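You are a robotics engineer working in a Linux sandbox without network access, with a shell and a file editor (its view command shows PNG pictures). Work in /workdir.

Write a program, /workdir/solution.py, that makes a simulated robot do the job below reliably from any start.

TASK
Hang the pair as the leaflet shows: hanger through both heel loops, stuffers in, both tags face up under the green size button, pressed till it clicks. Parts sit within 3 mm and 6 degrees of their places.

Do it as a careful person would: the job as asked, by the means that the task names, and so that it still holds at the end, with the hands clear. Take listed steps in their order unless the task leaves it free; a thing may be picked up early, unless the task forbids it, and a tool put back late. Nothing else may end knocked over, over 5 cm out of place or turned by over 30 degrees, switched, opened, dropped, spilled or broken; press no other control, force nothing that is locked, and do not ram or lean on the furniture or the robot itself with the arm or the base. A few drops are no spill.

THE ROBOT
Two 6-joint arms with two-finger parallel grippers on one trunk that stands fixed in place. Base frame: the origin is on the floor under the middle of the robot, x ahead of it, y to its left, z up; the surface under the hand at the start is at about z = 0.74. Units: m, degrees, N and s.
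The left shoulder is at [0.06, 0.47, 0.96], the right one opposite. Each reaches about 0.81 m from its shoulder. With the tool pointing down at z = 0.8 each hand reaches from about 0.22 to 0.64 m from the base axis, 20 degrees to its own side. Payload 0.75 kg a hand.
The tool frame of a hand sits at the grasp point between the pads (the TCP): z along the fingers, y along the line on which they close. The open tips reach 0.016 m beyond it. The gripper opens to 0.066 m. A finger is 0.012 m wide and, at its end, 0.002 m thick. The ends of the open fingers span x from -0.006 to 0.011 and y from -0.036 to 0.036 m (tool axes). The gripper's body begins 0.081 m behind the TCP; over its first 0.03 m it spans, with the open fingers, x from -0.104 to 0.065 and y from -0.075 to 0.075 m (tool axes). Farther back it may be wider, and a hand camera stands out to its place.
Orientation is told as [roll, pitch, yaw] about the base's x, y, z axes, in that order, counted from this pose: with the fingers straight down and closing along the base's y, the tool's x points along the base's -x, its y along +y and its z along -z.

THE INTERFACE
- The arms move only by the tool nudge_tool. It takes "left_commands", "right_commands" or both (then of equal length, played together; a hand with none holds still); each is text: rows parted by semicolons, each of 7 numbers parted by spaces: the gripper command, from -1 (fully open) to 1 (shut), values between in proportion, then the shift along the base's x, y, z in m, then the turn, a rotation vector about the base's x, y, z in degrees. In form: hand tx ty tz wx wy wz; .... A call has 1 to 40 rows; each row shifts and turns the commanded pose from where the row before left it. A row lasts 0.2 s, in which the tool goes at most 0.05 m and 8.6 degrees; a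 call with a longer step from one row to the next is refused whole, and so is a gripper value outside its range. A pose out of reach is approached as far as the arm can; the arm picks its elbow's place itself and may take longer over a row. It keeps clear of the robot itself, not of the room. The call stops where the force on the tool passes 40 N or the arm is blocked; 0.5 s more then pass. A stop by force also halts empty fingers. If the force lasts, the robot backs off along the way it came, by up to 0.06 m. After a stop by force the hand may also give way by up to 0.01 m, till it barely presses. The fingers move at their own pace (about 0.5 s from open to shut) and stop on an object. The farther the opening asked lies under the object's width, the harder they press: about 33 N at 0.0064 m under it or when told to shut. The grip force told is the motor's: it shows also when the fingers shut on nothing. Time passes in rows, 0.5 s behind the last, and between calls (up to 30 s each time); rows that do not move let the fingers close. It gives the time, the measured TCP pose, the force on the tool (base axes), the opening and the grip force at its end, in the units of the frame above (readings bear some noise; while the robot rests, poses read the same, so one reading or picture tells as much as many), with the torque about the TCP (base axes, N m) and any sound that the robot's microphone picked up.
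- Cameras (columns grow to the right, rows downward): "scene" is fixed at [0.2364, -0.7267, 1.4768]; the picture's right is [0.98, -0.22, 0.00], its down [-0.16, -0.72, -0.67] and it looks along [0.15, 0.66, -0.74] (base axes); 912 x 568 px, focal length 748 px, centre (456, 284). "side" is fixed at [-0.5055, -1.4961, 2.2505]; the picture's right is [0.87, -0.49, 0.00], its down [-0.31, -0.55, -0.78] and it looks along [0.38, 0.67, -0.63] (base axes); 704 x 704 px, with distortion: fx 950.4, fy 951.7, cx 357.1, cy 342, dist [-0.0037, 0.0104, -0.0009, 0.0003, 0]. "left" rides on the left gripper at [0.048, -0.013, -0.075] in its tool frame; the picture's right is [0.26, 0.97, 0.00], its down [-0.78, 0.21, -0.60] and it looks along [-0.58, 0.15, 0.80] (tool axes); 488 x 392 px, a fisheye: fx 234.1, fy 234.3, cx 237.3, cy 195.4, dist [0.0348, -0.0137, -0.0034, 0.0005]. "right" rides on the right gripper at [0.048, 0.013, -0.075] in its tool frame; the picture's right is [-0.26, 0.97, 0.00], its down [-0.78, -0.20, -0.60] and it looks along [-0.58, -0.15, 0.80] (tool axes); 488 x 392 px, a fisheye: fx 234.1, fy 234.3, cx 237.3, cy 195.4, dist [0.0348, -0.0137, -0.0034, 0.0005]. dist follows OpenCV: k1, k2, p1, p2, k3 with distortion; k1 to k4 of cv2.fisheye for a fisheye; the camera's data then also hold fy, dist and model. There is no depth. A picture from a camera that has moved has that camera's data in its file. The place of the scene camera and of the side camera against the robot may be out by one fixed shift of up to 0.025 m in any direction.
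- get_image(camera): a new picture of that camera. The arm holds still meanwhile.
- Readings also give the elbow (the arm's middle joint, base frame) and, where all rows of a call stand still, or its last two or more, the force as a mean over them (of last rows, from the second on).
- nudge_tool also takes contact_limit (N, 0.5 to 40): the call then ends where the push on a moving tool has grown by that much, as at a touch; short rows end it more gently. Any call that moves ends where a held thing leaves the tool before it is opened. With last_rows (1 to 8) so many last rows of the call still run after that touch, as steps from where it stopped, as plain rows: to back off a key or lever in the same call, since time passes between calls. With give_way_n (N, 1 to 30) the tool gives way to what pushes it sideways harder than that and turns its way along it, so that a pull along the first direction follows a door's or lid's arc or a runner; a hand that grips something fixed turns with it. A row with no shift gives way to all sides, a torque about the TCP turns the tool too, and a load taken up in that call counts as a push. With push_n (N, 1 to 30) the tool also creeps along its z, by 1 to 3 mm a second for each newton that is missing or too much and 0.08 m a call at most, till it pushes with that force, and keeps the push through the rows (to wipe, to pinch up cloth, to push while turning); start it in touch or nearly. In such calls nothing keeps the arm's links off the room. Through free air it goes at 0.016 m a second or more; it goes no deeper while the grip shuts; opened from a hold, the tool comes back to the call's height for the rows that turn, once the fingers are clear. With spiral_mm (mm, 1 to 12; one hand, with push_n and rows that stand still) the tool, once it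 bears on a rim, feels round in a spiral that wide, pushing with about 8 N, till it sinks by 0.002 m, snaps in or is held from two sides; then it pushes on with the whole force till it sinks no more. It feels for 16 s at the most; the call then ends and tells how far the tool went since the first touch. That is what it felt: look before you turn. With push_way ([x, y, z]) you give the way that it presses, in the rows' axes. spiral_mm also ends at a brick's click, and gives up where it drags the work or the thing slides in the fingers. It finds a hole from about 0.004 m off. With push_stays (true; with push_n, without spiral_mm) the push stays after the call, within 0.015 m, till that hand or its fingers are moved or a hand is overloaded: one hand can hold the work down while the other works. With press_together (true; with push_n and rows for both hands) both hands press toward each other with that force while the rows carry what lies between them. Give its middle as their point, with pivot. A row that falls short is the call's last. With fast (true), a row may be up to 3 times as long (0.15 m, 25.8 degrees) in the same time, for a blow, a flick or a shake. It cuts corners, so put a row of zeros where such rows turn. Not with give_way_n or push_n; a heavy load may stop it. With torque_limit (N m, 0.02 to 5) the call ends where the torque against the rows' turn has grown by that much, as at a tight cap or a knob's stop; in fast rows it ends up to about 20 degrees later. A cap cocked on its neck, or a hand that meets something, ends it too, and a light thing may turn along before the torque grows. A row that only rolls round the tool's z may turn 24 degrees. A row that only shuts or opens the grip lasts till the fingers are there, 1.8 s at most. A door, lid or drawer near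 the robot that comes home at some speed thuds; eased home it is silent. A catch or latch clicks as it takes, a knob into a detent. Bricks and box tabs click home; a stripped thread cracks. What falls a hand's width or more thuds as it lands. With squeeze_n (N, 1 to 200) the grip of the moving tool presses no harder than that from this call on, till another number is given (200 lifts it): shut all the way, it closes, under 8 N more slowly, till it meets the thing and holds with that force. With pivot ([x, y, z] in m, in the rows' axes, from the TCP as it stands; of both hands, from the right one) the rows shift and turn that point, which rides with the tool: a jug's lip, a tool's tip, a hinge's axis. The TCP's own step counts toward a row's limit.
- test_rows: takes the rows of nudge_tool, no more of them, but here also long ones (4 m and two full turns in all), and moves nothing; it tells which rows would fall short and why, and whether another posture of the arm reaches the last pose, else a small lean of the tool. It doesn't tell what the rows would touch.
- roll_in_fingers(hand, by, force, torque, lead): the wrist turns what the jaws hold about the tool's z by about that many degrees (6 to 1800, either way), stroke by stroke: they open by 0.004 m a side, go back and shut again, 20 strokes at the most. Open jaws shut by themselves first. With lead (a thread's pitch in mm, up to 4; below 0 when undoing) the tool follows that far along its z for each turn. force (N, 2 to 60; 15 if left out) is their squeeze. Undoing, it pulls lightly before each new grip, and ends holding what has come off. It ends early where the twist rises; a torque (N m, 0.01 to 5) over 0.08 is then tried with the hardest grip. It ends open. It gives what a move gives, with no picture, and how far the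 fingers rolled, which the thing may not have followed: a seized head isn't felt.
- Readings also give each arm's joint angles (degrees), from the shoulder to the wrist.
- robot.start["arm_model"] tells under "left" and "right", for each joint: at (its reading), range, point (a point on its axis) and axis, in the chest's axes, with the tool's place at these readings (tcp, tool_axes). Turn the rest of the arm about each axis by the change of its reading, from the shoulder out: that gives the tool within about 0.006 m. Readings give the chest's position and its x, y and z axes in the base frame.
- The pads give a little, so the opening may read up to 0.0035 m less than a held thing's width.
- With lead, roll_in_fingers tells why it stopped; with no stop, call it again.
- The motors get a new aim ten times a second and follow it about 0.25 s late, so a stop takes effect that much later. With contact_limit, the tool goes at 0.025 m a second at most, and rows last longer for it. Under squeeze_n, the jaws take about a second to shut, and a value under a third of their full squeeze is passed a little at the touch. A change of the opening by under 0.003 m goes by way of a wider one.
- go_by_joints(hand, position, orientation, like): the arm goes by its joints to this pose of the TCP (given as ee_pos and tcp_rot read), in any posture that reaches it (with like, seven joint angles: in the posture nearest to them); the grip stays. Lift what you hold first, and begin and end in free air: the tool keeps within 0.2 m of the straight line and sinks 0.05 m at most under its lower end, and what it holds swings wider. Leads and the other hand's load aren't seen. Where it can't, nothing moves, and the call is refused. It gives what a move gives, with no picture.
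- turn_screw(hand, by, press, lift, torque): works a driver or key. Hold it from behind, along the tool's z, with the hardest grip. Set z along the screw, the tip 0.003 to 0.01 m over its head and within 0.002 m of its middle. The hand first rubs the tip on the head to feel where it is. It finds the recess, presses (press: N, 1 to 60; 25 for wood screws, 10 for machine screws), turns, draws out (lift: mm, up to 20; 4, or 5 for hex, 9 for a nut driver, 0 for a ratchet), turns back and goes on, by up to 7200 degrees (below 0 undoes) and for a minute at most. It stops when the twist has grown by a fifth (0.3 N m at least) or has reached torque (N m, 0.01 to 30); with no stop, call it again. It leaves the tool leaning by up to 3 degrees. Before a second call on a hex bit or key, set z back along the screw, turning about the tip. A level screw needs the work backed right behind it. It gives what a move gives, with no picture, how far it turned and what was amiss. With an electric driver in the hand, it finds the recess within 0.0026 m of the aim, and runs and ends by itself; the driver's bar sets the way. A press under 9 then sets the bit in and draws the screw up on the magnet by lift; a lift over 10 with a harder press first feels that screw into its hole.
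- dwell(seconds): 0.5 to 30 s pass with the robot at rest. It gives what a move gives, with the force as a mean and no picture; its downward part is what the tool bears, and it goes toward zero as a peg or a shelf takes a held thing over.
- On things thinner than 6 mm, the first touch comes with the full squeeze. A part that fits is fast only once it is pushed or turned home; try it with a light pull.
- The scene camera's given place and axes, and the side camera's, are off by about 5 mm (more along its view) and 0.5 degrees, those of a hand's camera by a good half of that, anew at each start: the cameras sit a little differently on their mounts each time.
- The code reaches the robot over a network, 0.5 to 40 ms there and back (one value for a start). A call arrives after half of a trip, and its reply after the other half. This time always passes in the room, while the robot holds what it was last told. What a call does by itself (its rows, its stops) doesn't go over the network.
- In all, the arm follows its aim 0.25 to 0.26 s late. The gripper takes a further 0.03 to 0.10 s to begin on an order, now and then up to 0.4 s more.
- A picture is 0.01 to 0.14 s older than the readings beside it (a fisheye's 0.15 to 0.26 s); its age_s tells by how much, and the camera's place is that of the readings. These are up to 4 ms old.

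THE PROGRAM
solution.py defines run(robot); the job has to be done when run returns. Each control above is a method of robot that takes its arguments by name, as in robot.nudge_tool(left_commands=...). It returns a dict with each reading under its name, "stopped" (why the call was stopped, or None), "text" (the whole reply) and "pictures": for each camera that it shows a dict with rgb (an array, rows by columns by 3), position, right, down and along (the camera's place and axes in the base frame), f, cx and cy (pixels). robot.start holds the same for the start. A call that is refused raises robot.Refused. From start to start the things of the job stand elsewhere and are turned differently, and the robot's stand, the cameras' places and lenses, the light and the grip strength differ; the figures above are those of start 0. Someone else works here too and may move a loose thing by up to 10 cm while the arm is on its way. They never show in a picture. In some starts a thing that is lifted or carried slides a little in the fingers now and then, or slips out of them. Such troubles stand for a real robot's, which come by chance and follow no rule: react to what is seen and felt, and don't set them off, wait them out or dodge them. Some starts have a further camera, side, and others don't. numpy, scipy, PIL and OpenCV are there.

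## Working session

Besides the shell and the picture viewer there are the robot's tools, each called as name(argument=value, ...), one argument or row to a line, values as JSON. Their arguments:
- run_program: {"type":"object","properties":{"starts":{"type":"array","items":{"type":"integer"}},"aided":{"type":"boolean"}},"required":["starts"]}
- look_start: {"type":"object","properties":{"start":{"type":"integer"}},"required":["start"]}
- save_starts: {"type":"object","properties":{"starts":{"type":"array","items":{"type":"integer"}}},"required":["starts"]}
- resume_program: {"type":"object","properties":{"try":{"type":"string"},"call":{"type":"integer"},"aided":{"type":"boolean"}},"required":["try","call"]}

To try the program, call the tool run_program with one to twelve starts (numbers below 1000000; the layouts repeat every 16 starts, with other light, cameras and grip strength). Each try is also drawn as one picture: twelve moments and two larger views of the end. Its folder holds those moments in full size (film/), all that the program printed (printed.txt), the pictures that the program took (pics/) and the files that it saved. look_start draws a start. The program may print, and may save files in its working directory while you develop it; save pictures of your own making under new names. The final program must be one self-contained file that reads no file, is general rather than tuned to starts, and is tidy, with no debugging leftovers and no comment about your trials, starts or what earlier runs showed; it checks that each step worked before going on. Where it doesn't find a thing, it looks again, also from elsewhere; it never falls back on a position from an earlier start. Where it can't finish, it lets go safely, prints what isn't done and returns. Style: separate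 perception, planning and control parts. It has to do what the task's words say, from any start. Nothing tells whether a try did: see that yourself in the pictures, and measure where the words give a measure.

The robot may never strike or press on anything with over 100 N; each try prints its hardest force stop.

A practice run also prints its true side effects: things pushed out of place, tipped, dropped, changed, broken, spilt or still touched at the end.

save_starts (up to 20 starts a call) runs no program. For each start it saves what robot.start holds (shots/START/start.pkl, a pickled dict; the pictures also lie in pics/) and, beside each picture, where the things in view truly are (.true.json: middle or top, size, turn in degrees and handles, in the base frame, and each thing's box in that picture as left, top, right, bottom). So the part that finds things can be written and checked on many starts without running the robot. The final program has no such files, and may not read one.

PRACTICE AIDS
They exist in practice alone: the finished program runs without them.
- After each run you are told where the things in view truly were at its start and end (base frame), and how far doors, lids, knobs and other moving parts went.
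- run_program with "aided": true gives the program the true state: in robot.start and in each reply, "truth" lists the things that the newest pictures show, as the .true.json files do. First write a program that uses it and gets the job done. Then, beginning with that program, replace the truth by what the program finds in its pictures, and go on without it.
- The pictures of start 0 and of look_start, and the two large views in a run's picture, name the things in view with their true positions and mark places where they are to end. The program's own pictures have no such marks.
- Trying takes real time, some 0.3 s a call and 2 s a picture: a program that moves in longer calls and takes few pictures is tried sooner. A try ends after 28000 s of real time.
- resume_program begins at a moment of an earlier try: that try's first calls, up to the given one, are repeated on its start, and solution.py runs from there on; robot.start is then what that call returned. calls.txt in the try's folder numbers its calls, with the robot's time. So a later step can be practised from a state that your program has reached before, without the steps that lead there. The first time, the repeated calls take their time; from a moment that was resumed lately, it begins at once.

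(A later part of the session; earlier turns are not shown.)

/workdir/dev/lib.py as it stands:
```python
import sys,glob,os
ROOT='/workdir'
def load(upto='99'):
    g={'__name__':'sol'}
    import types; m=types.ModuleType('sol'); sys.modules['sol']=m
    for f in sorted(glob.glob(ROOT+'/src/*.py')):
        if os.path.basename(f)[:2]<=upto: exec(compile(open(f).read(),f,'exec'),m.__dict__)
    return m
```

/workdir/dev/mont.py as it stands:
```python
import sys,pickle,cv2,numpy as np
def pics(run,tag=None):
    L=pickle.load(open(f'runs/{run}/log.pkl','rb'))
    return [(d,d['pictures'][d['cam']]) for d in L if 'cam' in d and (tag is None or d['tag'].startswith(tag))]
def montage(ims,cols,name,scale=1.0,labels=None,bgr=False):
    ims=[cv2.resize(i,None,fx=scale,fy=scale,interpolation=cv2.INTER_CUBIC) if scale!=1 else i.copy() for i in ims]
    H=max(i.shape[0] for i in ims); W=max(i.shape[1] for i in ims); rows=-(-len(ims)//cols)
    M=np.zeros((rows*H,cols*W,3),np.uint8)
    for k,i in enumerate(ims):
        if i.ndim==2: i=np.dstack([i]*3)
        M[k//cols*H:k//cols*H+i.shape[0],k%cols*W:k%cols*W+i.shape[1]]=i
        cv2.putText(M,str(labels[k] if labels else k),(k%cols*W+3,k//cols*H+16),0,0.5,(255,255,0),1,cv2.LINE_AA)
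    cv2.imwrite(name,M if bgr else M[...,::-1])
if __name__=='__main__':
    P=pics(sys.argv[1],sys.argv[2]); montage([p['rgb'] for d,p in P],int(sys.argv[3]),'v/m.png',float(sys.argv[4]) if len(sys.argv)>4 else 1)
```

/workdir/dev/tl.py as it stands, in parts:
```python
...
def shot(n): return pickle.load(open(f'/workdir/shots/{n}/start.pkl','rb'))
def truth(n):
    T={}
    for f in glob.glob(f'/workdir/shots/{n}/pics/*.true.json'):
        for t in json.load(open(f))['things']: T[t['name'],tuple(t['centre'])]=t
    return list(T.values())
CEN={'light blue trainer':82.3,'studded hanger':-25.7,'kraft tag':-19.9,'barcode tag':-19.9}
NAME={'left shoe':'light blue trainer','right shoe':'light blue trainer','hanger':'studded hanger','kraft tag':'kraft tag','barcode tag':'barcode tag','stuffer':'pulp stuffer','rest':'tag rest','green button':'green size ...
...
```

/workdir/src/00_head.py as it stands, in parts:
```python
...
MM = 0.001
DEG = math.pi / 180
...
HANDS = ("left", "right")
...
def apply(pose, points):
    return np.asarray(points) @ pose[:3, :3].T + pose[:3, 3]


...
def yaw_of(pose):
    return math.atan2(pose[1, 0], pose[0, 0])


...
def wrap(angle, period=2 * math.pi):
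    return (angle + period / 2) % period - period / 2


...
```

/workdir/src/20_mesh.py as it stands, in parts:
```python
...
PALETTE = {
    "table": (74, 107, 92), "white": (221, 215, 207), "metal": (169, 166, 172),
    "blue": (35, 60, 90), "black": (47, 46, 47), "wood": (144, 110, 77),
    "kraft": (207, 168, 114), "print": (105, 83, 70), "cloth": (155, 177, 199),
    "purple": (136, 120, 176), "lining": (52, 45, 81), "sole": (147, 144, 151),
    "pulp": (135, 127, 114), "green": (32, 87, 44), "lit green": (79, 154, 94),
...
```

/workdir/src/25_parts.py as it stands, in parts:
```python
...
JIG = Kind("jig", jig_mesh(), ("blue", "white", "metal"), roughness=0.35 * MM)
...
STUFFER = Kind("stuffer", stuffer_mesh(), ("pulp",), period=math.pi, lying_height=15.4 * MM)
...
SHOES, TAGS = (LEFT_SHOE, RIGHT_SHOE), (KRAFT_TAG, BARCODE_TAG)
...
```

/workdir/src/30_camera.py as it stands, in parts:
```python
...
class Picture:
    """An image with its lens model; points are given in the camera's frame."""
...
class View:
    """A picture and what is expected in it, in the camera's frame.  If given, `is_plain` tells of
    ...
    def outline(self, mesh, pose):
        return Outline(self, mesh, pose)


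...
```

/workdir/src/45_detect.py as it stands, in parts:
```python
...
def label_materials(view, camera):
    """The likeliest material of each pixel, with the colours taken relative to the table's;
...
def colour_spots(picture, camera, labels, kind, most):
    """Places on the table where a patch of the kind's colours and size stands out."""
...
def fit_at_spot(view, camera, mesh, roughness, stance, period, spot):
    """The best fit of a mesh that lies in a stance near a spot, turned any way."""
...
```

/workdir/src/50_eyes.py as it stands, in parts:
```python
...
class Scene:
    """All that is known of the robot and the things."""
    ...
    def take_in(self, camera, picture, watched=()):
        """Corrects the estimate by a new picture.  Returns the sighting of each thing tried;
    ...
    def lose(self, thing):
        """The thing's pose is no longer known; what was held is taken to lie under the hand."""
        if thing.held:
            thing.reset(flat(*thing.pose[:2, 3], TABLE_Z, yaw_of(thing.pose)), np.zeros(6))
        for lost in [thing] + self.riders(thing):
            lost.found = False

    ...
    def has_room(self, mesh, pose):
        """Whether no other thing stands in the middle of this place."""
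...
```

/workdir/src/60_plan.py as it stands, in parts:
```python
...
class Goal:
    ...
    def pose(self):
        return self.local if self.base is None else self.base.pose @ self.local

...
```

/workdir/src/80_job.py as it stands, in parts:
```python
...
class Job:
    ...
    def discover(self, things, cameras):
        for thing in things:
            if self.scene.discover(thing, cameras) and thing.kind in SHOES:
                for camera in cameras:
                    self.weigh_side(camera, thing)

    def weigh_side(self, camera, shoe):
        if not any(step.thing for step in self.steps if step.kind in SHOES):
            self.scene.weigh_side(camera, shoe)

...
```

View /workdir/v/o.png

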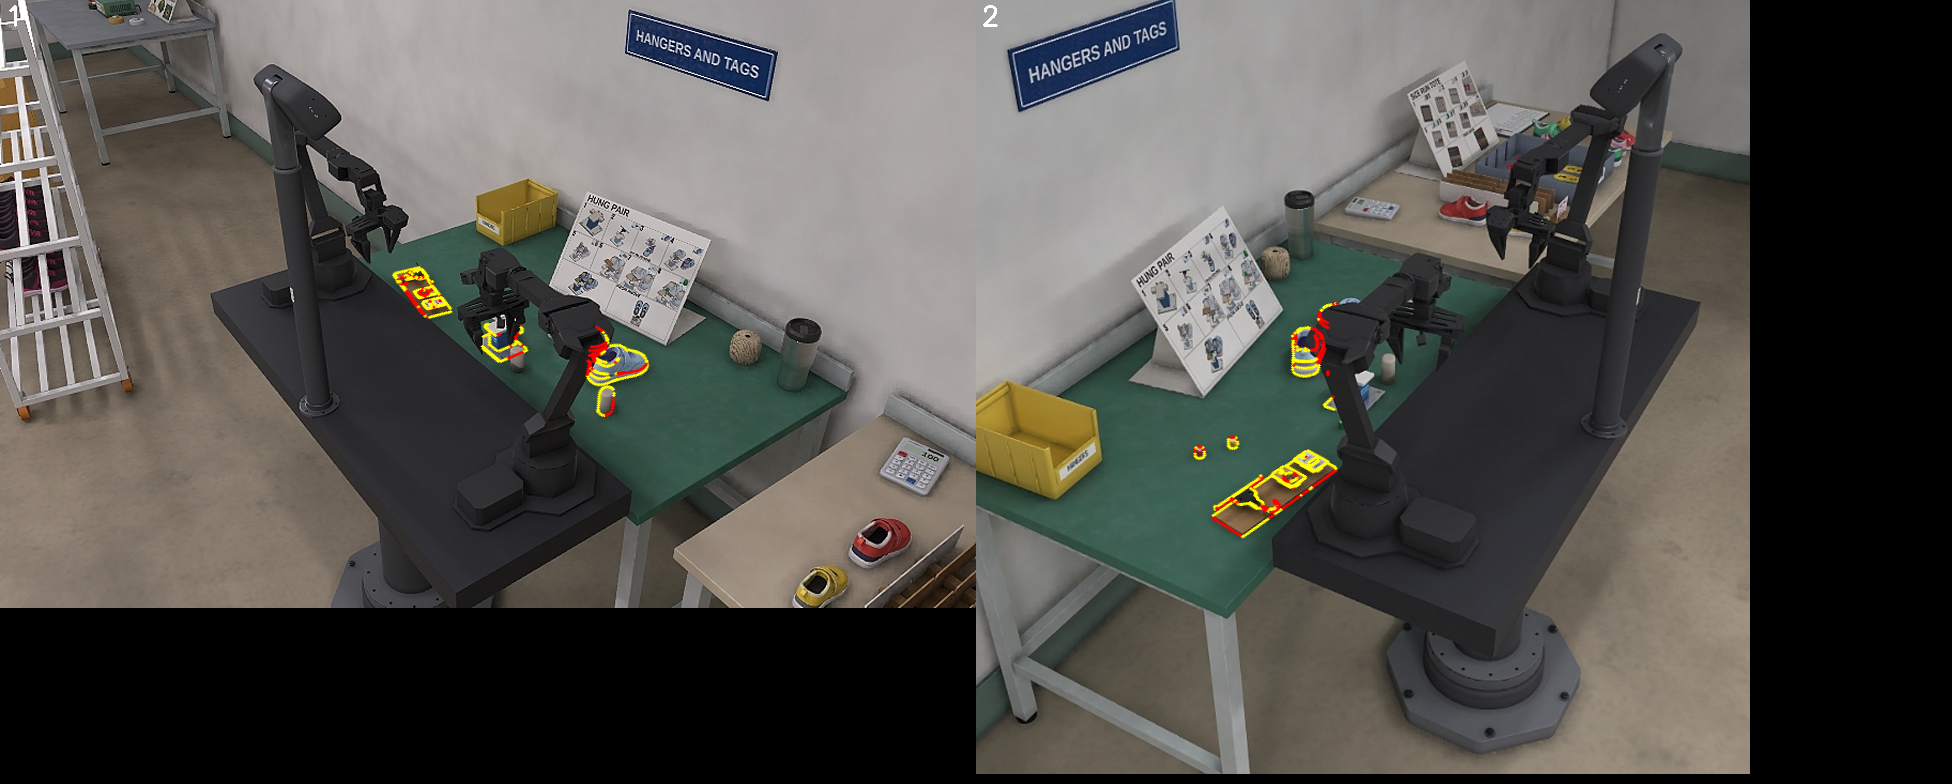

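```bash
cd /workdir; ls dev; ls shots | tr '\n' ' '; cat dev/tl.py; cat dev/st1.py; df -h /workdir | tail -1
```

```text
a1.py
a10.py
a2.py
a3.py
a4.py
a5.py
a6.py
a7.py
a8.py
a9.py
aerr.py
b.py
b1.py
ba.py
bias.py
bt.py
build.py
c1.py
c2.py
c3.py
c4.py
c5.py
c5b.py
c5c.py
c6.py
c7.py
c8.py
c9.py
cmp.py
crop.py
debug.py
e1.py
e10.py
e2.py
e3.py
e4.py
e5.py
e6.py
e7.py
e8.py
e9.py
ed.py
exlib.py
fall.py
fin.py
fing.py
fjig.py
frest.py
fshoe.py
fshoe2.py
ft.py
hm.py
hs.py
leaf.py
lf1.py
lg.sh
lib.py
mont.py
old30.py
p1.py
p2.py
p3.py
plot.py
qs.py
qs2.py
rail.py
rec.py
rep.py
shapes.py
sm.sh
sp.py
sp2.py
st1.py
t1.py
t10.py
t2.py
t3.py
t4.py
t5.py
t6.py
t7.py
t8.py
t9.py
tl.py
tr.py
u1.py
u2.py
u3.py
u4.py
u5.py
u6.py
u7.py
u8.py
0 1 10 11 12 13 14 15 2 3 4 5 6 7 8 9 import sys,time,pickle,json,glob; sys.path.insert(0,'/workdir/dev')
import lib
S=lib.load('98'); globals().update({k:v for k,v in S.__dict__.items() if not k.startswith('__')})
from mont import pics,montage
np.set_printoptions(suppress=True,linewidth=200,precision=2)
def shot(n): return pickle.load(open(f'/workdir/shots/{n}/start.pkl','rb'))
def truth(n):
    T={}
    for f in glob.glob(f'/workdir/shots/{n}/pics/*.true.json'):
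        for t in json.load(open(f))['things']: T[t['name'],tuple(t['centre'])]=t
    return list(T.values())
CEN={'light blue trainer':82.3,'studded hanger':-25.7,'kraft tag':-19.9,'barcode tag':-19.9}
NAME={'left shoe':'light blue trainer','right shoe':'light blue trainer','hanger':'studded hanger','kraft tag':'kraft tag','barcode tag':'barcode tag','stuffer':'pulp stuffer','rest':'tag rest','green button':'green size button','yellow button':'yellow size button','red button':'red size button'}
def tpose(t): return flat(*t['centre'][:2],t['foot_top_z'][0],(t['yaw']+90)*DEG)@flat(-CEN.get(t['name'],0)*MM,0)
def draw(scene,cam,pic,things=None,scale=1.5,crop=None):
    im=cv2.resize(pic.rgb,None,fx=scale,fy=scale,interpolation=cv2.INTER_CUBIC)
    for t in things or scene.things:
        if not t.found: continue
        v=scene.view(cam,pic,[t]); P=inverse(scene.cameras[cam].pose)@t.pose
        try: o=v.outline(t.kind.mesh,P)
        except Exception as e: print('draw',t.name,e); continue
        if not len(o): continue
        o.scan(4); r,wt=o.matches(P,1.3)
        for p,w in zip((o.pixels+.5)*scale-.5,wt): cv2.circle(im,(int(p[0]*16),int(p[1]*16)),16,(255,255,0) if w>0.3 else (255,0,0),-1,cv2.LINE_AA,4)
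    return im
def loadscene(n):
    sc=pickle.load(open(f'/tmp/scene{n}.pkl','rb')) if isinstance(n,int) else n
    K={k.name:k for k in [v for v in S.__dict__.values() if isinstance(v,Kind)]+OTHER_BUTTONS}
    for t in sc.things: t.kind=K[t.kind.name]
    return sc
from cmp import *
import re
for run in sys.argv[1:]:
    L=open(f'/workdir/runs/{run}/log.txt').read().split('\n')
    for k,l in enumerate(L):
        if 'PLACED stuffer' not in l: continue
        i=int([re.search(r'pic (\d+)',x) for x in L[:k] if ' pic ' in x][-1].group(1))
        sc,d,pic=restore(run,i,'before'); t=sc.things[d['watched'][0]]
        if t.parent is None: continue
        def show(P): 
            if P[0,0]<0: P=P@flat(0,0,0,math.pi)
            return 'base %s rp %s'%(np.round(P[:3,3]/MM-(47.5,0,22.5),1),np.round(Rotation.from_matrix(P[:3,:3]).as_euler('xyz',degrees=True)[:2],1))
        a=show(t.local); t.loosen(np.diag(sigmas((1,1,1),(3,3,1))**2)); sc.take_in(d['camera'],pic,[t]); b=show(t.local)
        sg=np.sqrt(np.diag(sc.belief.covariance[t.slots,t.slots]))/sigmas(1,1)
        tr=[]
        for j in (i-1,i):
            T=restore(run,j)[1]['truth']; x=min([x for x in T if 'stuffer' in x['name']],key=lambda x:np.linalg.norm(np.array(x['centre'])-t.middle)); tr.append(np.array(x['centre'])*1e3)
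        print(run[-6:],t.parent.name[:5],a,'->',b,'sg',np.round(sg[[0,1,3,4]],1),'true shift',tr[1]-tr[0],x['tilt'])
/dev/vda        252G  7.0G   75G   9% /
```

save_starts(
  starts=[23,100,101,102,103,104,105,106,107,108,109,110,111,112,113,114,115,116,117,118],
)

```text
shots/23: start.pkl, pics/000_scene.true.json, pics/000_right.true.json, pics/000_left.true.json, pics/000_side.true.json
shots/100: start.pkl, pics/000_scene.true.json, pics/000_right.true.json, pics/000_left.true.json, pics/000_side.true.json
shots/101: start.pkl, pics/000_scene.true.json, pics/000_right.true.json, pics/000_left.true.json, pics/000_side.true.json
shots/102: start.pkl, pics/000_scene.true.json, pics/000_right.true.json, pics/000_left.true.json, pics/000_side.true.json
shots/103: start.pkl, pics/000_scene.true.json, pics/000_right.true.json, pics/000_left.true.json, pics/000_side.true.json
shots/104: start.pkl, pics/000_scene.true.json, pics/000_right.true.json, pics/000_left.true.json, pics/000_side.true.json
shots/105: start.pkl, pics/000_scene.true.json, pics/000_right.true.json, pics/000_left.true.json, pics/000_side.true.json
shots/106: start.pkl, pics/000_scene.true.json, pics/000_right.true.json, pics/000_left.true.json, pics/000_side.true.json
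shots/107: start.pkl, pics/000_scene.true.json, pics/000_right.true.json, pics/000_left.true.json, pics/000_side.true.json
shots/108: start.pkl, pics/000_scene.true.json, pics/000_right.true.json, pics/000_left.true.json, pics/000_side.true.json
shots/109: start.pkl, pics/000_scene.true.json, pics/000_right.true.json, pics/000_left.true.json, pics/000_side.true.json
shots/110: start.pkl, pics/000_scene.true.json, pics/000_right.true.json, pics/000_left.true.json, pics/000_side.true.json
shots/111: start.pkl, pics/000_scene.true.json, pics/000_right.true.json, pics/000_left.true.json, pics/000_side.true.json
shots/112: start.pkl, pics/000_scene.true.json, pics/000_right.true.json, pics/000_left.true.json, pics/000_side.true.json
shots/113: start.pkl, pics/000_scene.true.json, pics/000_right.true.json, pics/000_left.true.json, pics/000_side.true.json
shots/114: start.pkl, pics/000_scene.true.json, pics/000_right.true.json, pics/000_left.true.json, pics/000_side.true.json
shots/115: start.pkl, pics/000_scene.true.json, pics/000_right.true.json, pics/000_left.true.json, pics/000_side.true.json
shots/116: start.pkl, pics/000_scene.true.json, pics/000_right.true.json, pics/000_left.true.json, pics/000_side.true.json
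shots/117: start.pkl, pics/000_scene.true.json, pics/000_right.true.json, pics/000_left.true.json, pics/000_side.true.json
shots/118: start.pkl, pics/000_scene.true.json, pics/000_right.true.json, pics/000_left.true.json, pics/000_side.true.json
```

save_starts(
  starts=[119,120,121,122,123,124,125,126,127,128,129,130,131,132,133,134,135,136,137,138],
)

```text
shots/119: start.pkl, pics/000_scene.true.json, pics/000_right.true.json, pics/000_left.true.json, pics/000_side.true.json
shots/120: start.pkl, pics/000_scene.true.json, pics/000_right.true.json, pics/000_left.true.json, pics/000_side.true.json
shots/121: start.pkl, pics/000_scene.true.json, pics/000_right.true.json, pics/000_left.true.json, pics/000_side.true.json
shots/122: start.pkl, pics/000_scene.true.json, pics/000_right.true.json, pics/000_left.true.json, pics/000_side.true.json
shots/123: start.pkl, pics/000_scene.true.json, pics/000_right.true.json, pics/000_left.true.json, pics/000_side.true.json
shots/124: start.pkl, pics/000_scene.true.json, pics/000_right.true.json, pics/000_left.true.json, pics/000_side.true.json
shots/125: start.pkl, pics/000_scene.true.json, pics/000_right.true.json, pics/000_left.true.json, pics/000_side.true.json
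shots/126: start.pkl, pics/000_scene.true.json, pics/000_right.true.json, pics/000_left.true.json, pics/000_side.true.json
shots/127: start.pkl, pics/000_scene.true.json, pics/000_right.true.json, pics/000_left.true.json, pics/000_side.true.json
shots/128: start.pkl, pics/000_scene.true.json, pics/000_right.true.json, pics/000_left.true.json, pics/000_side.true.json
shots/129: start.pkl, pics/000_scene.true.json, pics/000_right.true.json, pics/000_left.true.json, pics/000_side.true.json
shots/130: start.pkl, pics/000_scene.true.json, pics/000_right.true.json, pics/000_left.true.json, pics/000_side.true.json
shots/131: start.pkl, pics/000_scene.true.json, pics/000_right.true.json, pics/000_left.true.json, pics/000_side.true.json
shots/132: start.pkl, pics/000_scene.true.json, pics/000_right.true.json, pics/000_left.true.json, pics/000_side.true.json
shots/133: start.pkl, pics/000_scene.true.json, pics/000_right.true.json, pics/000_left.true.json, pics/000_side.true.json
shots/134: start.pkl, pics/000_scene.true.json, pics/000_right.true.json, pics/000_left.true.json, pics/000_side.true.json
shots/135: start.pkl, pics/000_scene.true.json, pics/000_right.true.json, pics/000_left.true.json, pics/000_side.true.json
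shots/136: start.pkl, pics/000_scene.true.json, pics/000_right.true.json, pics/000_left.true.json, pics/000_side.true.json
shots/137: start.pkl, pics/000_scene.true.json, pics/000_right.true.json, pics/000_left.true.json, pics/000_side.true.json
shots/138: start.pkl, pics/000_scene.true.json, pics/000_right.true.json, pics/000_left.true.json, pics/000_side.true.json
```

save_starts(
  starts=[139,140,141,142,143,144,145,146,147,148,149,150,151,152,153,154,155,156,157,158],
)

```text
shots/139: start.pkl, pics/000_scene.true.json, pics/000_right.true.json, pics/000_left.true.json, pics/000_side.true.json
shots/140: start.pkl, pics/000_scene.true.json, pics/000_right.true.json, pics/000_left.true.json, pics/000_side.true.json
shots/141: start.pkl, pics/000_scene.true.json, pics/000_right.true.json, pics/000_left.true.json, pics/000_side.true.json
shots/142: start.pkl, pics/000_scene.true.json, pics/000_right.true.json, pics/000_left.true.json, pics/000_side.true.json
shots/143: start.pkl, pics/000_scene.true.json, pics/000_right.true.json, pics/000_left.true.json, pics/000_side.true.json
shots/144: start.pkl, pics/000_scene.true.json, pics/000_right.true.json, pics/000_left.true.json, pics/000_side.true.json
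shots/145: start.pkl, pics/000_scene.true.json, pics/000_right.true.json, pics/000_left.true.json, pics/000_side.true.json
shots/146: start.pkl, pics/000_scene.true.json, pics/000_right.true.json, pics/000_left.true.json, pics/000_side.true.json
shots/147: start.pkl, pics/000_scene.true.json, pics/000_right.true.json, pics/000_left.true.json, pics/000_side.true.json
shots/148: start.pkl, pics/000_scene.true.json, pics/000_right.true.json, pics/000_left.true.json, pics/000_side.true.json
shots/149: start.pkl, pics/000_scene.true.json, pics/000_right.true.json, pics/000_left.true.json, pics/000_side.true.json
shots/150: start.pkl, pics/000_scene.true.json, pics/000_right.true.json, pics/000_left.true.json, pics/000_side.true.json
shots/151: start.pkl, pics/000_scene.true.json, pics/000_right.true.json, pics/000_left.true.json, pics/000_side.true.json
shots/152: start.pkl, pics/000_scene.true.json, pics/000_right.true.json, pics/000_left.true.json, pics/000_side.true.json
shots/153: start.pkl, pics/000_scene.true.json, pics/000_right.true.json, pics/000_left.true.json, pics/000_side.true.json
shots/154: start.pkl, pics/000_scene.true.json, pics/000_right.true.json, pics/000_left.true.json, pics/000_side.true.json
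shots/155: start.pkl, pics/000_scene.true.json, pics/000_right.true.json, pics/000_left.true.json, pics/000_side.true.json
shots/156: start.pkl, pics/000_scene.true.json, pics/000_right.true.json, pics/000_left.true.json, pics/000_side.true.json
shots/157: start.pkl, pics/000_scene.true.json, pics/000_right.true.json, pics/000_left.true.json, pics/000_side.true.json
shots/158: start.pkl, pics/000_scene.true.json, pics/000_right.true.json, pics/000_left.true.json, pics/000_side.true.json
```

```bash
cd /workdir; sed -n 110,335p src/30_camera.py; grep -n "GOOD_MATCH\b.*=\|SURE_MATCH.*=" src/*; sed -n '/^PALETTE/,/^MATERIAL/p' src/20_mesh.py
```

```text
class Outline:
    """Points along the edges of one body that should show as a change of material."""

    def __init__(self, view, mesh, pose, spacing=2.0, most=260):
        picture, bodies = view.picture, view.bodies + [(mesh, pose)]
        front = mesh.normals @ inverse(pose)[:3, 3] > mesh.offsets
        one, other = front[mesh.edge_faces.T]
        edges = mesh.edges[(one != other) | (mesh.marked & one)]
        ends = apply(pose, mesh.vertices)[edges]
        lengths = np.linalg.norm(np.diff(unit(ends), axis=1)[:, 0], axis=1) * picture.focal[0]
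        run = np.cumsum(lengths)
        marks = np.arange(0.3, run[-1], max(spacing, run[-1] / (4 * most)))
        index = np.searchsorted(run, marks)
        share = (1 - (run[index] - marks) / lengths[index])[:, None]
        points = ends[index, 0] * (1 - share) + ends[index, 1] * share
        pixels = picture.project(points)
        keep = np.flatnonzero(picture.shows(pixels))
        along = unit(ends[index, 1] - ends[index, 0])
        normals = unit(picture.project(points + 1e-4 * along) - pixels) @ [[0, 1], [-1, 0]]
        depth, _ = cast(unit(points[keep]), bodies, view.ground)
        keep = keep[depth > np.linalg.norm(points[keep], axis=1) - 0.7 * MM]
        sides = np.vstack([pixels[keep] - 1.3 * normals[keep], pixels[keep] + 1.3 * normals[keep]])
        pairs = view.materials(picture.rays(sides), bodies).reshape(2, -1).T
        useful = np.flatnonzero((pairs[:, 0] != pairs[:, 1]) & np.all(pairs != MATERIAL["unknown"], 1))
        if len(useful) > most:
            useful = useful[np.linspace(0, len(useful) - 1, most).astype(int)]
        keep = keep[useful]
        self.picture, self.pairs = picture, pairs[useful]
        self.points = apply(inverse(pose), points[keep])
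        self.pixels, self.normals = pixels[keep], normals[keep]
        self.offsets = self.strengths = None

    def __len__(self):
        return len(self.points)

    def scan(self, reach):
        """Finds, across each edge, how well every place matches the expected contrast."""
        steps = np.arange(-reach - 2, reach + 3)
        lines = self.pixels[:, None] + steps[:, None] * self.normals[:, None]
        along = 0.8 * (self.normals @ [[0, 1], [-1, 0]])[:, None]
        colours = (self.picture.colours(lines - along) + self.picture.colours(lines + along)) / 2
        features = shade_features(colours)
        change = features[:, 2:] - features[:, :-2]
        expected = (LIT_OR_SHADED[:, self.pairs[:, 1]] - LIT_OR_SHADED[:, self.pairs[:, 0]])[:, :, None]
        match = np.maximum(np.sum(change * unit(expected), axis=3), 0)
        agreement = match / (np.linalg.norm(change, axis=2) + 1e-6)
        quality = np.max(agreement ** 2 * np.tanh(match / (0.03 + 0.25 * np.linalg.norm(expected, axis=3))), axis=0)
        slope = np.linalg.norm(colours[:, 2:] - colours[:, :-2], axis=2)
        before, peak, after = slope[:, :-2], slope[:, 1:-1], slope[:, 2:]
        crest = (peak >= before) & (peak > after)
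        self.offsets = steps[2:-2] + np.where(
            crest, 0.5 * (after - before) / np.maximum(2 * peak - before - after, 1e-6), 0)
        self.strengths = quality[:, 1:-1] * crest
        return self

    def moved(self, pose):
        """How far each point has gone across its edge with the body at this pose."""
        return np.sum((self.picture.project(apply(pose, self.points)) - self.pixels) * self.normals, 1)

    def matches(self, pose, width):
        """Misfit in pixels of each point to its likeliest edge, and the weight of that."""
        gaps = self.offsets - self.moved(pose)[:, None]
        weights = self.strengths * np.exp(-0.5 * (gaps / width) ** 2)
        best = np.argmax(weights, axis=1)[:, None]
        return np.take_along_axis(gaps, best, 1)[:, 0], np.take_along_axis(weights, best, 1)[:, 0]

    def gradient(self, pose):
        """Pixels across each edge for a twist of the body in its own frame."""
        points = apply(pose, self.points)
        base = self.picture.project(points)
        across = np.array([np.sum((self.picture.project(points + 1e-5 * axis) - base) * self.normals, 1)
                           for axis in pose[:3, :3].T]).T / 1e-5
        return np.c_[across, np.cross(self.points, across)]

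    def shift_scores(self, reach, coarse=1):
        """Mean edge match of the outline for every shift up to reach steps of coarse pixels."""
        features = self.picture.coarse_features if coarse > 1 else self.picture.features
        size = (2 * reach + 1, 2 * reach + 1)
        total = np.zeros(size, np.float32)
        chosen = np.linspace(0, len(self) - 1, min(len(self), 110)).astype(int)
        for pixel, normal, pair in zip(self.pixels[chosen] / coarse, self.normals[chosen], self.pairs[chosen]):
            a, b = (cv2.getRectSubPix(features, size, tuple(map(float, pixel + s * normal)))
                    for s in (-1.3, 1.3))
            expected = PALETTE_FEATURES[pair[1]] - PALETTE_FEATURES[pair[0]]
            contrast = math.sqrt(expected @ expected)
            change = b - a
            match = np.maximum(change.reshape(-1, 3) @ (expected / contrast), 0).reshape(size)
            agreement = match * match / (np.einsum("ijk,ijk->ij", change, change) + 1e-9)
            total += agreement * np.tanh(match / (0.04 + 0.3 * contrast))
        return total / len(chosen)


GOOD_MATCH, SURE_MATCH = 0.27, 0.45


@dataclass
class View:
    """A picture and what is expected in it, in the camera's frame.  If given, `is_plain` tells of
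    points in the table's plane whether bare table shows there."""
    picture: Picture
    ground: np.ndarray
    bodies: list
    is_plain: object = None

    def materials(self, rays, bodies):
        depth, materials = cast(rays, bodies, self.ground)
        if self.is_plain:
            materials[(materials == MATERIAL["table"]) & ~self.is_plain(rays * depth[:, None])] = MATERIAL["unknown"]
        return self.picture.looks[materials]

    def outline(self, mesh, pose):
        return Outline(self, mesh, pose)


class EdgeFit:
    """The pose of a mesh that best matches a picture, given the covariance `spread` of a guess.

    `information` and `pull` are the picture's evidence on the twist from the guess, `score` is
    the mean match of the `count` visible edge points, `surprise` the twist's squared distance."""

    FEWEST = 14

    def __init__(self, view, mesh, guess, spread, roughness, start=np.zeros(6)):
        self.view, self.mesh, self.guess, self.spread = view, mesh, guess, spread
        self.twist, self.score, self.surprise = start, 0.0, 0.0
        self.information, self.pull = np.zeros((6, 6)), np.zeros(6)
        self.pixel = np.linalg.norm(apply(guess, mesh.centre)) / view.picture.focal[0]
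        self.slack = roughness / self.pixel
        self.outline = view.outline(mesh, self.pose)
        self.width, self.other_starts = 1.0, []

    @property
    def pose(self):
        return self.guess @ frame(self.twist[:3], rot(self.twist[3:]))

    @property
    def count(self):
        return len(self.outline)

    @property
    def merit(self):
        """The score, less what few points may score by chance."""
        return self.score - 0.6 / math.sqrt(self.count + 1)

    def _blurs(self, spread):
        """The main twists of a covariance, and how many pixels the edges move with each."""
        values, vectors = np.linalg.eigh(spread)
        root = vectors * np.sqrt(np.maximum(values, 0))
        _, pixels, ways = np.linalg.svd(self.outline.gradient(self.pose) @ root, full_matrices=False)
        return ways @ root.T, pixels / math.sqrt(self.count)

    def search(self):
        """Slides the outline over the picture to where it matches best, and notes from where
        else to start for the twists that no sliding makes up for."""
        if self.count < self.FEWEST:
            return self
        self.width = np.linalg.norm(self._blurs(self.spread)[1])
        if self.width < 1.5:
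            return self
        middle = self.outline.points.mean(axis=0)
        pixels = self.view.picture.project(apply(self.pose, middle + 1e-5 * np.eye(4, 3, -1)))
        slope = (pixels[1:] - pixels[0]).T / 1e-5 @ lever(middle)[:3]
        scatter = slope @ self.spread @ slope.T + np.eye(2)
        gain = self.spread @ slope.T @ np.linalg.inv(scatter)
        twists, blurs = self._blurs(self.spread - gain @ slope @ self.spread)
        self.width = np.linalg.norm(blurs)
        self.other_starts = [times * twist for times in (1.2, -1.2, 2.4, -2.4)
                             for twist, blur in zip(twists[:2], blurs) if abs(times) * blur > 3.5]
        reach = 3 * math.sqrt(np.linalg.eigvalsh(scatter)[1])
        coarse = 2 if reach > 14 and self.mesh.radius / self.pixel > 28 else 1
        reach = int(min(reach / coarse + 1, 45))
        scores = cv2.GaussianBlur(self.outline.shift_scores(reach, coarse), (0, 0),
                                  float(np.clip(0.4 * self.width / coarse, 0.5, 2.0)))
        shifts = coarse * (np.argwhere(np.ones_like(scores))[:, ::-1] - reach)
        merit = scores.ravel() * np.exp(-0.02 * np.sum((shifts @ np.linalg.inv(scatter)) * shifts, axis=1))
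        self.twist, self.score = self.twist + gain @ shifts[np.argmax(merit)], merit.max()
        return self

    def refine(self):
        """Draws the edges onto those of the picture, with an ever narrower window."""
        narrowest = max(1.0, self.slack)
        width = float(np.clip(1.3 * self.width, 1.6 * narrowest, 8.0))
        while self.count >= self.FEWEST:
            if np.abs(self.outline.moved(self.pose)).mean() > 1.5:
                self.outline = self.view.outline(self.mesh, self.pose)
                if self.count < self.FEWEST:
                    break
            self.outline.scan(int(2 * width + 3))
            for _ in range(2):
                self._step(width)
            if width == narrowest:
                self.score = self.outline.matches(self.pose, width)[1].mean()
                self.surprise = self.twist @ np.linalg.solve(self.spread, self.twist)
                return self
            width = max(narrowest, width / 1.5)
        self.score = 0.0
        return self

    def _step(self, width):
        """One Gauss-Newton step.  Each kind of edge may be biased, as blur and glare shift it."""
        gaps, weights = self.outline.matches(self.pose, width)
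        gradient = self.outline.gradient(self.pose)
        low, high = self.outline.pairs.T
        kinds = np.minimum(low, high) * len(MATERIAL) + np.maximum(low, high)
        biases = (kinds[:, None] == np.unique(kinds)) * np.sign(high - low)[:, None]
        columns = np.c_[gradient, biases * math.hypot(0.25, 0.5 * self.slack)]
        weighted = columns.T * (weights / (0.8 * width) ** 2)
        normal, pull = weighted @ columns, weighted @ (gaps + gradient @ self.twist)
        hidden = normal[:6, 6:] @ np.linalg.inv(normal[6:, 6:] + np.eye(len(pull) - 6))
        self.information = normal[:6, :6] - hidden @ normal[6:, :6]
        self.pull = pull[:6] - hidden @ pull[6:]
        self.twist = self.spread @ np.linalg.solve(np.eye(6) + self.information @ self.spread, self.pull)


def best_fit(view, mesh, guess, spread, roughness):
    """Fits from further starts until one fit is sure."""
    best = EdgeFit(view, mesh, guess, spread, roughness).search().refine()
    for start in list(best.other_starts):
        if best.merit > SURE_MATCH:
            break
        fit = EdgeFit(view, mesh, guess, spread, roughness, start).search().refine()
        best = max(best, fit, key=lambda one: one.merit - 0.003 * one.surprise)
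    return best


src/30_camera.py:203:GOOD_MATCH, SURE_MATCH = 0.27, 0.45
PALETTE = {
    "table": (74, 107, 92), "white": (221, 215, 207), "metal": (169, 166, 172),
    "blue": (35, 60, 90), "black": (47, 46, 47), "wood": (144, 110, 77),
    "kraft": (207, 168, 114), "print": (105, 83, 70), "cloth": (155, 177, 199),
    "purple": (136, 120, 176), "lining": (52, 45, 81), "sole": (147, 144, 151),
    "pulp": (135, 127, 114), "green": (32, 87, 44), "lit green": (79, 154, 94),
    "yellow": (198, 170, 52), "red": (181, 59, 59), "steel": (144, 140, 144), "unknown": (0, 0, 0),
}
MATERIAL = {name: index for index, name in enumerate(PALETTE)}
```

```bash
cd /workdir/dev; cat lib.py | head -30; cat > det.py <<'E'
from tl import *
def survey(n,cams=None):
    st=shot(n); sc=Scene(st); allc=[c for c in sc.cameras if c not in HANDS]+list(HANDS); cams=[c for c in (cams or allc) if c in allc]
    for c in allc: sc.take_in(c,Picture(st['pictures'][c]))
    for t in [t for t in sc.things if t.parent is None]:
        if sc.discover(t,cams) and t.kind in SHOES:
            for c in cams: sc.weigh_side(c,t)
    return sc,cams
def judge(sc,n):
    T=truth(n); out=[]
    for t in sc.things:
        if t.kind is JIG:
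            if not t.found: out.append('MISS jig')
            continue
        c=[x for x in T if x['name']==NAME[t.name]]
        if not t.found: out.append('MISS '+t.name); continue
        m=apply(t.pose,[CEN.get(NAME[t.name],0)*MM,0,0])
        if not c: out.append('UNSEEN '+t.name); continue
        x=min(c,key=lambda x:np.linalg.norm(np.array(x['centre'][:2])-m[:2]))
        d=np.linalg.norm(np.array(x['centre'][:2])-m[:2]); a=abs(wrap(yaw_of(t.pose)-(x['yaw']+90)*DEG,t.kind.period))/DEG
        if d>.02 or (a>10 and t.kind is not STUFFER): out.append('FALSE %s %.0fmm %.0fdeg'%(t.name,d/MM,a))
    return out
if __name__=='__main__':
    cams=os.environ.get('CAMS'); cams=cams and cams.split(',')
    for n in map(int,sys.argv[1:]):
        t0=time.process_time(); sc,cs=survey(n,cams)
        print(n,n%16,'%.0fs'%(time.process_time()-t0),np.round(sc.cameras['scene'].pose[:3,3],2),'L%s'%np.round([t.leftness for t in sc.things if t.kind in SHOES]),judge(sc,n),flush=True)
E
(python det.py 23 $(seq 100 128) > /tmp/d1.txt 2>&1 &) ; python det.py $(seq 129 158) > /tmp/d2.txt 2>&1; sleep 15; cat /tmp/d1.txt /tmp/d2.txt
```

```text
import sys,glob,os
ROOT='/workdir'
def load(upto='99'):
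    g={'__name__':'sol'}
    import types; m=types.ModuleType('sol'); sys.modules['sol']=m
    for f in sorted(glob.glob(ROOT+'/src/*.py')):
        if os.path.basename(f)[:2]<=upto: exec(compile(open(f).read(),f,'exec'),m.__dict__)
    return m
23 7 15s [-0.74 -1.42  2.05] L[ 15. -24.] ['MISS stuffer']
100 4 8s [-0.2   0.29  1.54] L[ 36. -30.] []
101 5 10s [-0.    0.95  1.56] L[-4. 32.] ['UNSEEN red button']
102 6 8s [0.74 0.62 1.87] L[-21.  25.] []
103 7 6s [0.81 0.51 1.64] L[ 48. -36.] []
104 8 8s [-0.07 -0.51  1.68] L[ 44. -26.] []
105 9 7s [ 0.09 -0.97  1.73] L[ 26. -35.] []
106 10 10s [0.88 0.5  1.53] L[-12.  11.] []
107 11 10s [0.26 0.65 1.47] L[ 44. -32.] []
108 12 11s [ 0.11 -0.79  1.53] L[-25.  35.] []
109 13 8s [ 0.15 -0.77  1.43] L[ 28. -47.] []
110 14 9s [-0.13 -0.75  1.9 ] L[-51.  41.] []
111 15 10s [-0.25 -0.93  1.54] L[-24.  27.] []
112 0 7s [-0.22  0.39  1.47] L[-36.  33.] []
113 1 7s [0.81 0.34 1.57] L[ 38. -32.] []
114 2 7s [ 0.44 -0.81  1.46] L[ 23. -22.] []
115 3 7s [ 0.02 -1.19  1.53] L[-46.  36.] []
116 4 8s [ 0.13 -0.94  1.45] L[-32.  34.] []
117 5 9s [ 0.43 -0.69  1.38] L[-28.  37.] ['UNSEEN red button']
118 6 8s [0.12 0.95 1.63] L[-32.  17.] []
119 7 6s [-0.31  0.7   1.84] L[-52.  54.] []
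120 8 8s [0.72 0.94 1.73] L[-26.  11.] []
121 9 8s [0.77 0.33 1.64] L[ 34. -38.] []
122 10 5s [0.22 0.76 1.39] L[ 17. -12.] ['UNSEEN red button']
123 11 7s [ 0.18 -0.81  1.37] L[-21.  23.] []
124 12 7s [-0.22  0.26  1.48] L[ 33. -47.] []
125 13 6s [0.79 0.54 1.41] L[-48.  27.] []
126 14 9s [ 0.06 -1.13  1.65] L[-33.  29.] []
127 15 6s [0.32 0.72 1.41] L[ 10. -39.] []
128 0 9s [ 0.36 -0.79  1.41] L[-22.  45.] []
129 1 12s [ 0.3  -0.76  1.54] L[-49.  44.] []
130 2 10s [ 0.46 -0.8   1.49] L[-35.  37.] ['UNSEEN red button']
131 3 12s [-0.14 -1.09  1.59] L[-37.  25.] ['FALSE stuffer 549mm 73deg']
132 4 6s [ 0.01 -0.9   1.42] L[-22.  40.] []
133 5 6s [ 0.44 -0.59  1.5 ] L[-24.  32.] []
134 6 8s [0.58 0.45 1.61] L[-25.  50.] []
135 7 8s [ 0.34 -0.67  1.44] L[ 35. -44.] []
136 8 10s [-0.22 -1.    1.65] L[16. -7.] []
137 9 15s [ 0.78 -0.59  1.6 ] L[-23.  20.] []
138 10 12s [ 0.81 -0.93  1.8 ] L[  4. -26.] []
139 11 6s [ 0.05 -1.    1.68] L[-15.  21.] []
140 12 11s [-0.07  0.21  1.61] L[ 46. -60.] []
141 13 7s [ 0.01 -0.78  1.34] L[ 30. -40.] []
142 14 7s [ 0.24 -0.9   1.45] L[-47.  38.] []
143 15 7s [ 0.19 -0.72  1.55] L[-27.  27.] []
144 0 7s [0.65 0.49 1.54] L[ 29. -30.] []
145 1 6s [ 0.35 -0.76  1.54] L[ 46. -45.] ['MISS green button']
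146 2 8s [ 0.37 -0.78  1.5 ] L[ 18. -37.] ['UNSEEN red button']
147 3 9s [ 0.2  -0.76  1.57] L[ 28. -34.] []
148 4 7s [-0.11  0.21  1.65] L[ 41. -21.] []
149 5 9s [0.25 0.61 1.52] L[-14.  14.] ['UNSEEN red button']
150 6 8s [0.72 0.38 1.6 ] L[ 43. -59.] []
151 7 10s [-0.45 -0.95  1.98] L[ 40. -37.] []
152 8 8s [0.75 0.46 1.65] L[-22.  12.] []
153 9 8s [ 0.26 -0.79  1.43] L[34. -8.] []
154 10 7s [0.81 0.62 1.44] L[-5.  8.] []
155 11 6s [0.67 0.54 1.52] L[ 35. -40.] []
156 12 7s [-0.19  0.37  1.41] L[ 43. -35.] []
157 13 6s [ 0.16 -0.84  1.35] L[ 41. -51.] []
158 14 6s [ 0.11 -0.83  1.47] L[-27.  37.] []
```

```bash
cd /workdir/dev; cat > det2.py <<'E'
from det import *
n=int(sys.argv[1]); name=sys.argv[2]
sc,cams=survey(n)
print([ (x['centre'],x['yaw']) for x in truth(n) if x['name']==NAME[name]])
ts=[t for t in sc.things if t.name==name]
print([(t.found,np.round(t.pose[:3,3]/MM)) for t in ts])
t=ts[-1]; sc.lose(t); kind=t.kind; mesh=kind.mesh
ims=[]
for c in cams:
    picture,camera,view=sc.pictures[c],sc.cameras[c].pose,sc.view(c)
    lab=label_materials(view,camera); alone=View(picture,view.ground,[])
    for spot in colour_spots(picture,camera,lab,kind,6):
        fit=fit_at_spot(view,camera,mesh,kind.roughness,np.eye(4),kind.period,spot)
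        print(c,np.round(spot[:2]/MM),'merit %.2f n %d alone %d room %s'%(fit.merit,fit.count,len(alone.outline(mesh,fit.pose)),sc.has_room(mesh,camera@fit.pose)),np.round((camera@fit.pose)[:3,3]/MM))
    if c not in HANDS:
        pal=np.uint8(list(PALETTE.values())); ims.append(np.vstack([picture.rgb,pal[lab]]))
H=max(i.shape[0] for i in ims)
cv2.imwrite('/workdir/v/o.png',np.hstack([np.pad(i,((0,H-i.shape[0]),(0,0),(0,0))) for i in ims])[...,::-1])
E
python det2.py 131 stuffer; cp ../v/o.png ../v/o1.png;  python det2.py 145 "green button"; python det2.py 101 "red button" | head -3;  python det2.py 130 "red button" | head -3; python det2.py 23 stuffer
```

```text
[([0.258, -0.247, 0.772], -166.0), ([0.627, -0.23, 0.772], -171.0)]
[(True, array([ 632., -225.,  740.])), (True, array([ 251., -796.,  740.]))]
scene [ 258. -246.] merit 0.32 n 57 alone 57 room True [ 261. -242.  740.]
scene [ 750. -426.] merit 0.01 n 52 alone 52 room True [ 793. -418.  741.]
scene [234. 450.] merit -0.08 n 41 alone 42 room True [237. 453. 740.]
scene [278. 450.] merit -0.04 n 42 alone 41 room True [291. 487. 741.]
scene [190. 762.] merit -0.08 n 21 alone 36 room True [190. 762. 740.]
scene [ 174. -614.] merit 0.25 n 19 alone 26 room True [ 165. -627.  740.]
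side [214. 250.] merit 0.08 n 49 alone 60 room True [204. 239. 740.]
side [218. 414.] merit 0.12 n 28 alone 30 room True [203. 438. 740.]
side [218.  50.] merit 0.07 n 48 alone 58 room True [207.  48. 740.]
side [ 218. -134.] merit 0.07 n 37 alone 51 room True [ 205. -121.  740.]
side [ 226. -526.] merit 0.04 n 20 alone 41 room True [ 209. -517.  740.]
side [ 222. -270.] merit 0.27 n 38 alone 49 room True [ 251. -260.  740.]
left [486. 594.] merit -0.07 n 37 alone 37 room True [464. 602. 740.]
left [350. 542.] merit 0.00 n 38 alone 41 room True [352. 518. 740.]
left [494. 690.] merit -0.10 n 30 alone 30 room True [501. 688. 740.]
left [482. 762.] merit -0.09 n 17 alone 19 room True [468. 764. 740.]
left [298. 458.] merit -0.04 n 20 alone 21 room True [300. 504. 741.]
left [218. 214.] merit 0.19 n 17 alone 15 room True [202. 202. 740.]
right [ 210. -502.] merit 0.10 n 31 alone 31 room True [ 204. -519.  740.]
right [ 502. -798.] merit 0.02 n 35 alone 35 room True [ 487. -803.  740.]
right [ 282. -762.] merit 0.50 n 14 alone 12 room True [ 251. -796.  741.]
right [ 682. -314.] merit 0.03 n 43 alone 44 room True [ 699. -325.  740.]
[([0.263, 0.268, 0.748], 163.0)]
[(False, array([0., 0., 0.]))]
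left [262. 262.] merit 0.14 n 25 alone 25 room True [261. 267. 740.]
[]
[(True, array([615., 332., 740.]))]
scene [610. 338.] merit 0.64 n 24 alone 24 room True [615. 333. 740.]
[]
[(True, array([668., 221., 740.]))]
scene [666. 214.] merit 0.55 n 18 alone 18 room True [668. 220. 740.]
[([0.31, -0.057, 0.772], 23.0), ([0.381, -0.311, 0.772], -45.0)]
[(True, array([ 390., -314.,  740.])), (False, array([0., 0., 0.]))]
scene [ 762. -210.] merit 0.04 n 31 alone 31 room True [ 794. -186.  741.]
scene [310. 762.] merit -0.08 n 28 alone 27 room True [310. 762. 740.]
scene [ 382. -670.] merit 0.07 n 37 alone 37 room True [ 407. -674.  740.]
scene [ 194. -758.] merit -0.05 n 41 alone 41 room True [ 209. -774.  740.]
scene [294. 650.] merit -0.02 n 28 alone 28 room True [277. 651. 740.]
scene [246. 650.] merit 0.02 n 26 alone 29 room True [266. 651. 740.]
side [646. 242.] merit 0.07 n 39 alone 38 room True [657. 204. 740.]
side [770. 254.] merit 0.02 n 36 alone 36 room True [760. 243. 740.]
side [ 410. -558.] merit -0.07 n 33 alone 33 room True [ 415. -558.  740.]
side [470. 782.] merit 0.04 n 45 alone 45 room True [450. 781. 740.]
side [ 246. -542.] merit -0.11 n 19 alone 33 room True [ 239. -545.  740.]
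side [666. 774.] merit 0.02 n 43 alone 43 room True [656. 781. 740.]
left [766. 226.] merit 0.14 n 27 alone 39 room True [752. 221. 740.]
left [298. 686.] merit 0.11 n 39 alone 33 room True [306. 711. 740.]
left [558. 690.] merit 0.12 n 38 alone 38 room True [540. 707. 740.]
left [558. 766.] merit 0.01 n 37 alone 37 room True [547. 713. 740.]
left [554. 798.] merit -0.05 n 36 alone 36 room True [523. 788. 740.]
left [398. 682.] merit 0.09 n 40 alone 40 room True [404. 709. 740.]
right [ 382. -550.] merit -0.10 n 22 alone 24 room True [ 370. -554.  740.]
right [ 222. -214.] merit 0.16 n 26 alone 24 room True [ 208. -217.  740.]
right [ 530. -754.] merit -0.12 n 24 alone 25 room True [ 532. -753.  740.]
right [326. -62.] merit 0.45 n 52 alone 52 room True [320. -59. 740.]
right [ 514. -558.] merit -0.09 n 29 alone 37 room True [ 520. -559.  740.]
right [ 526. -642.] merit -0.05 n 27 alone 33 room True [ 529. -653.  740.]
```

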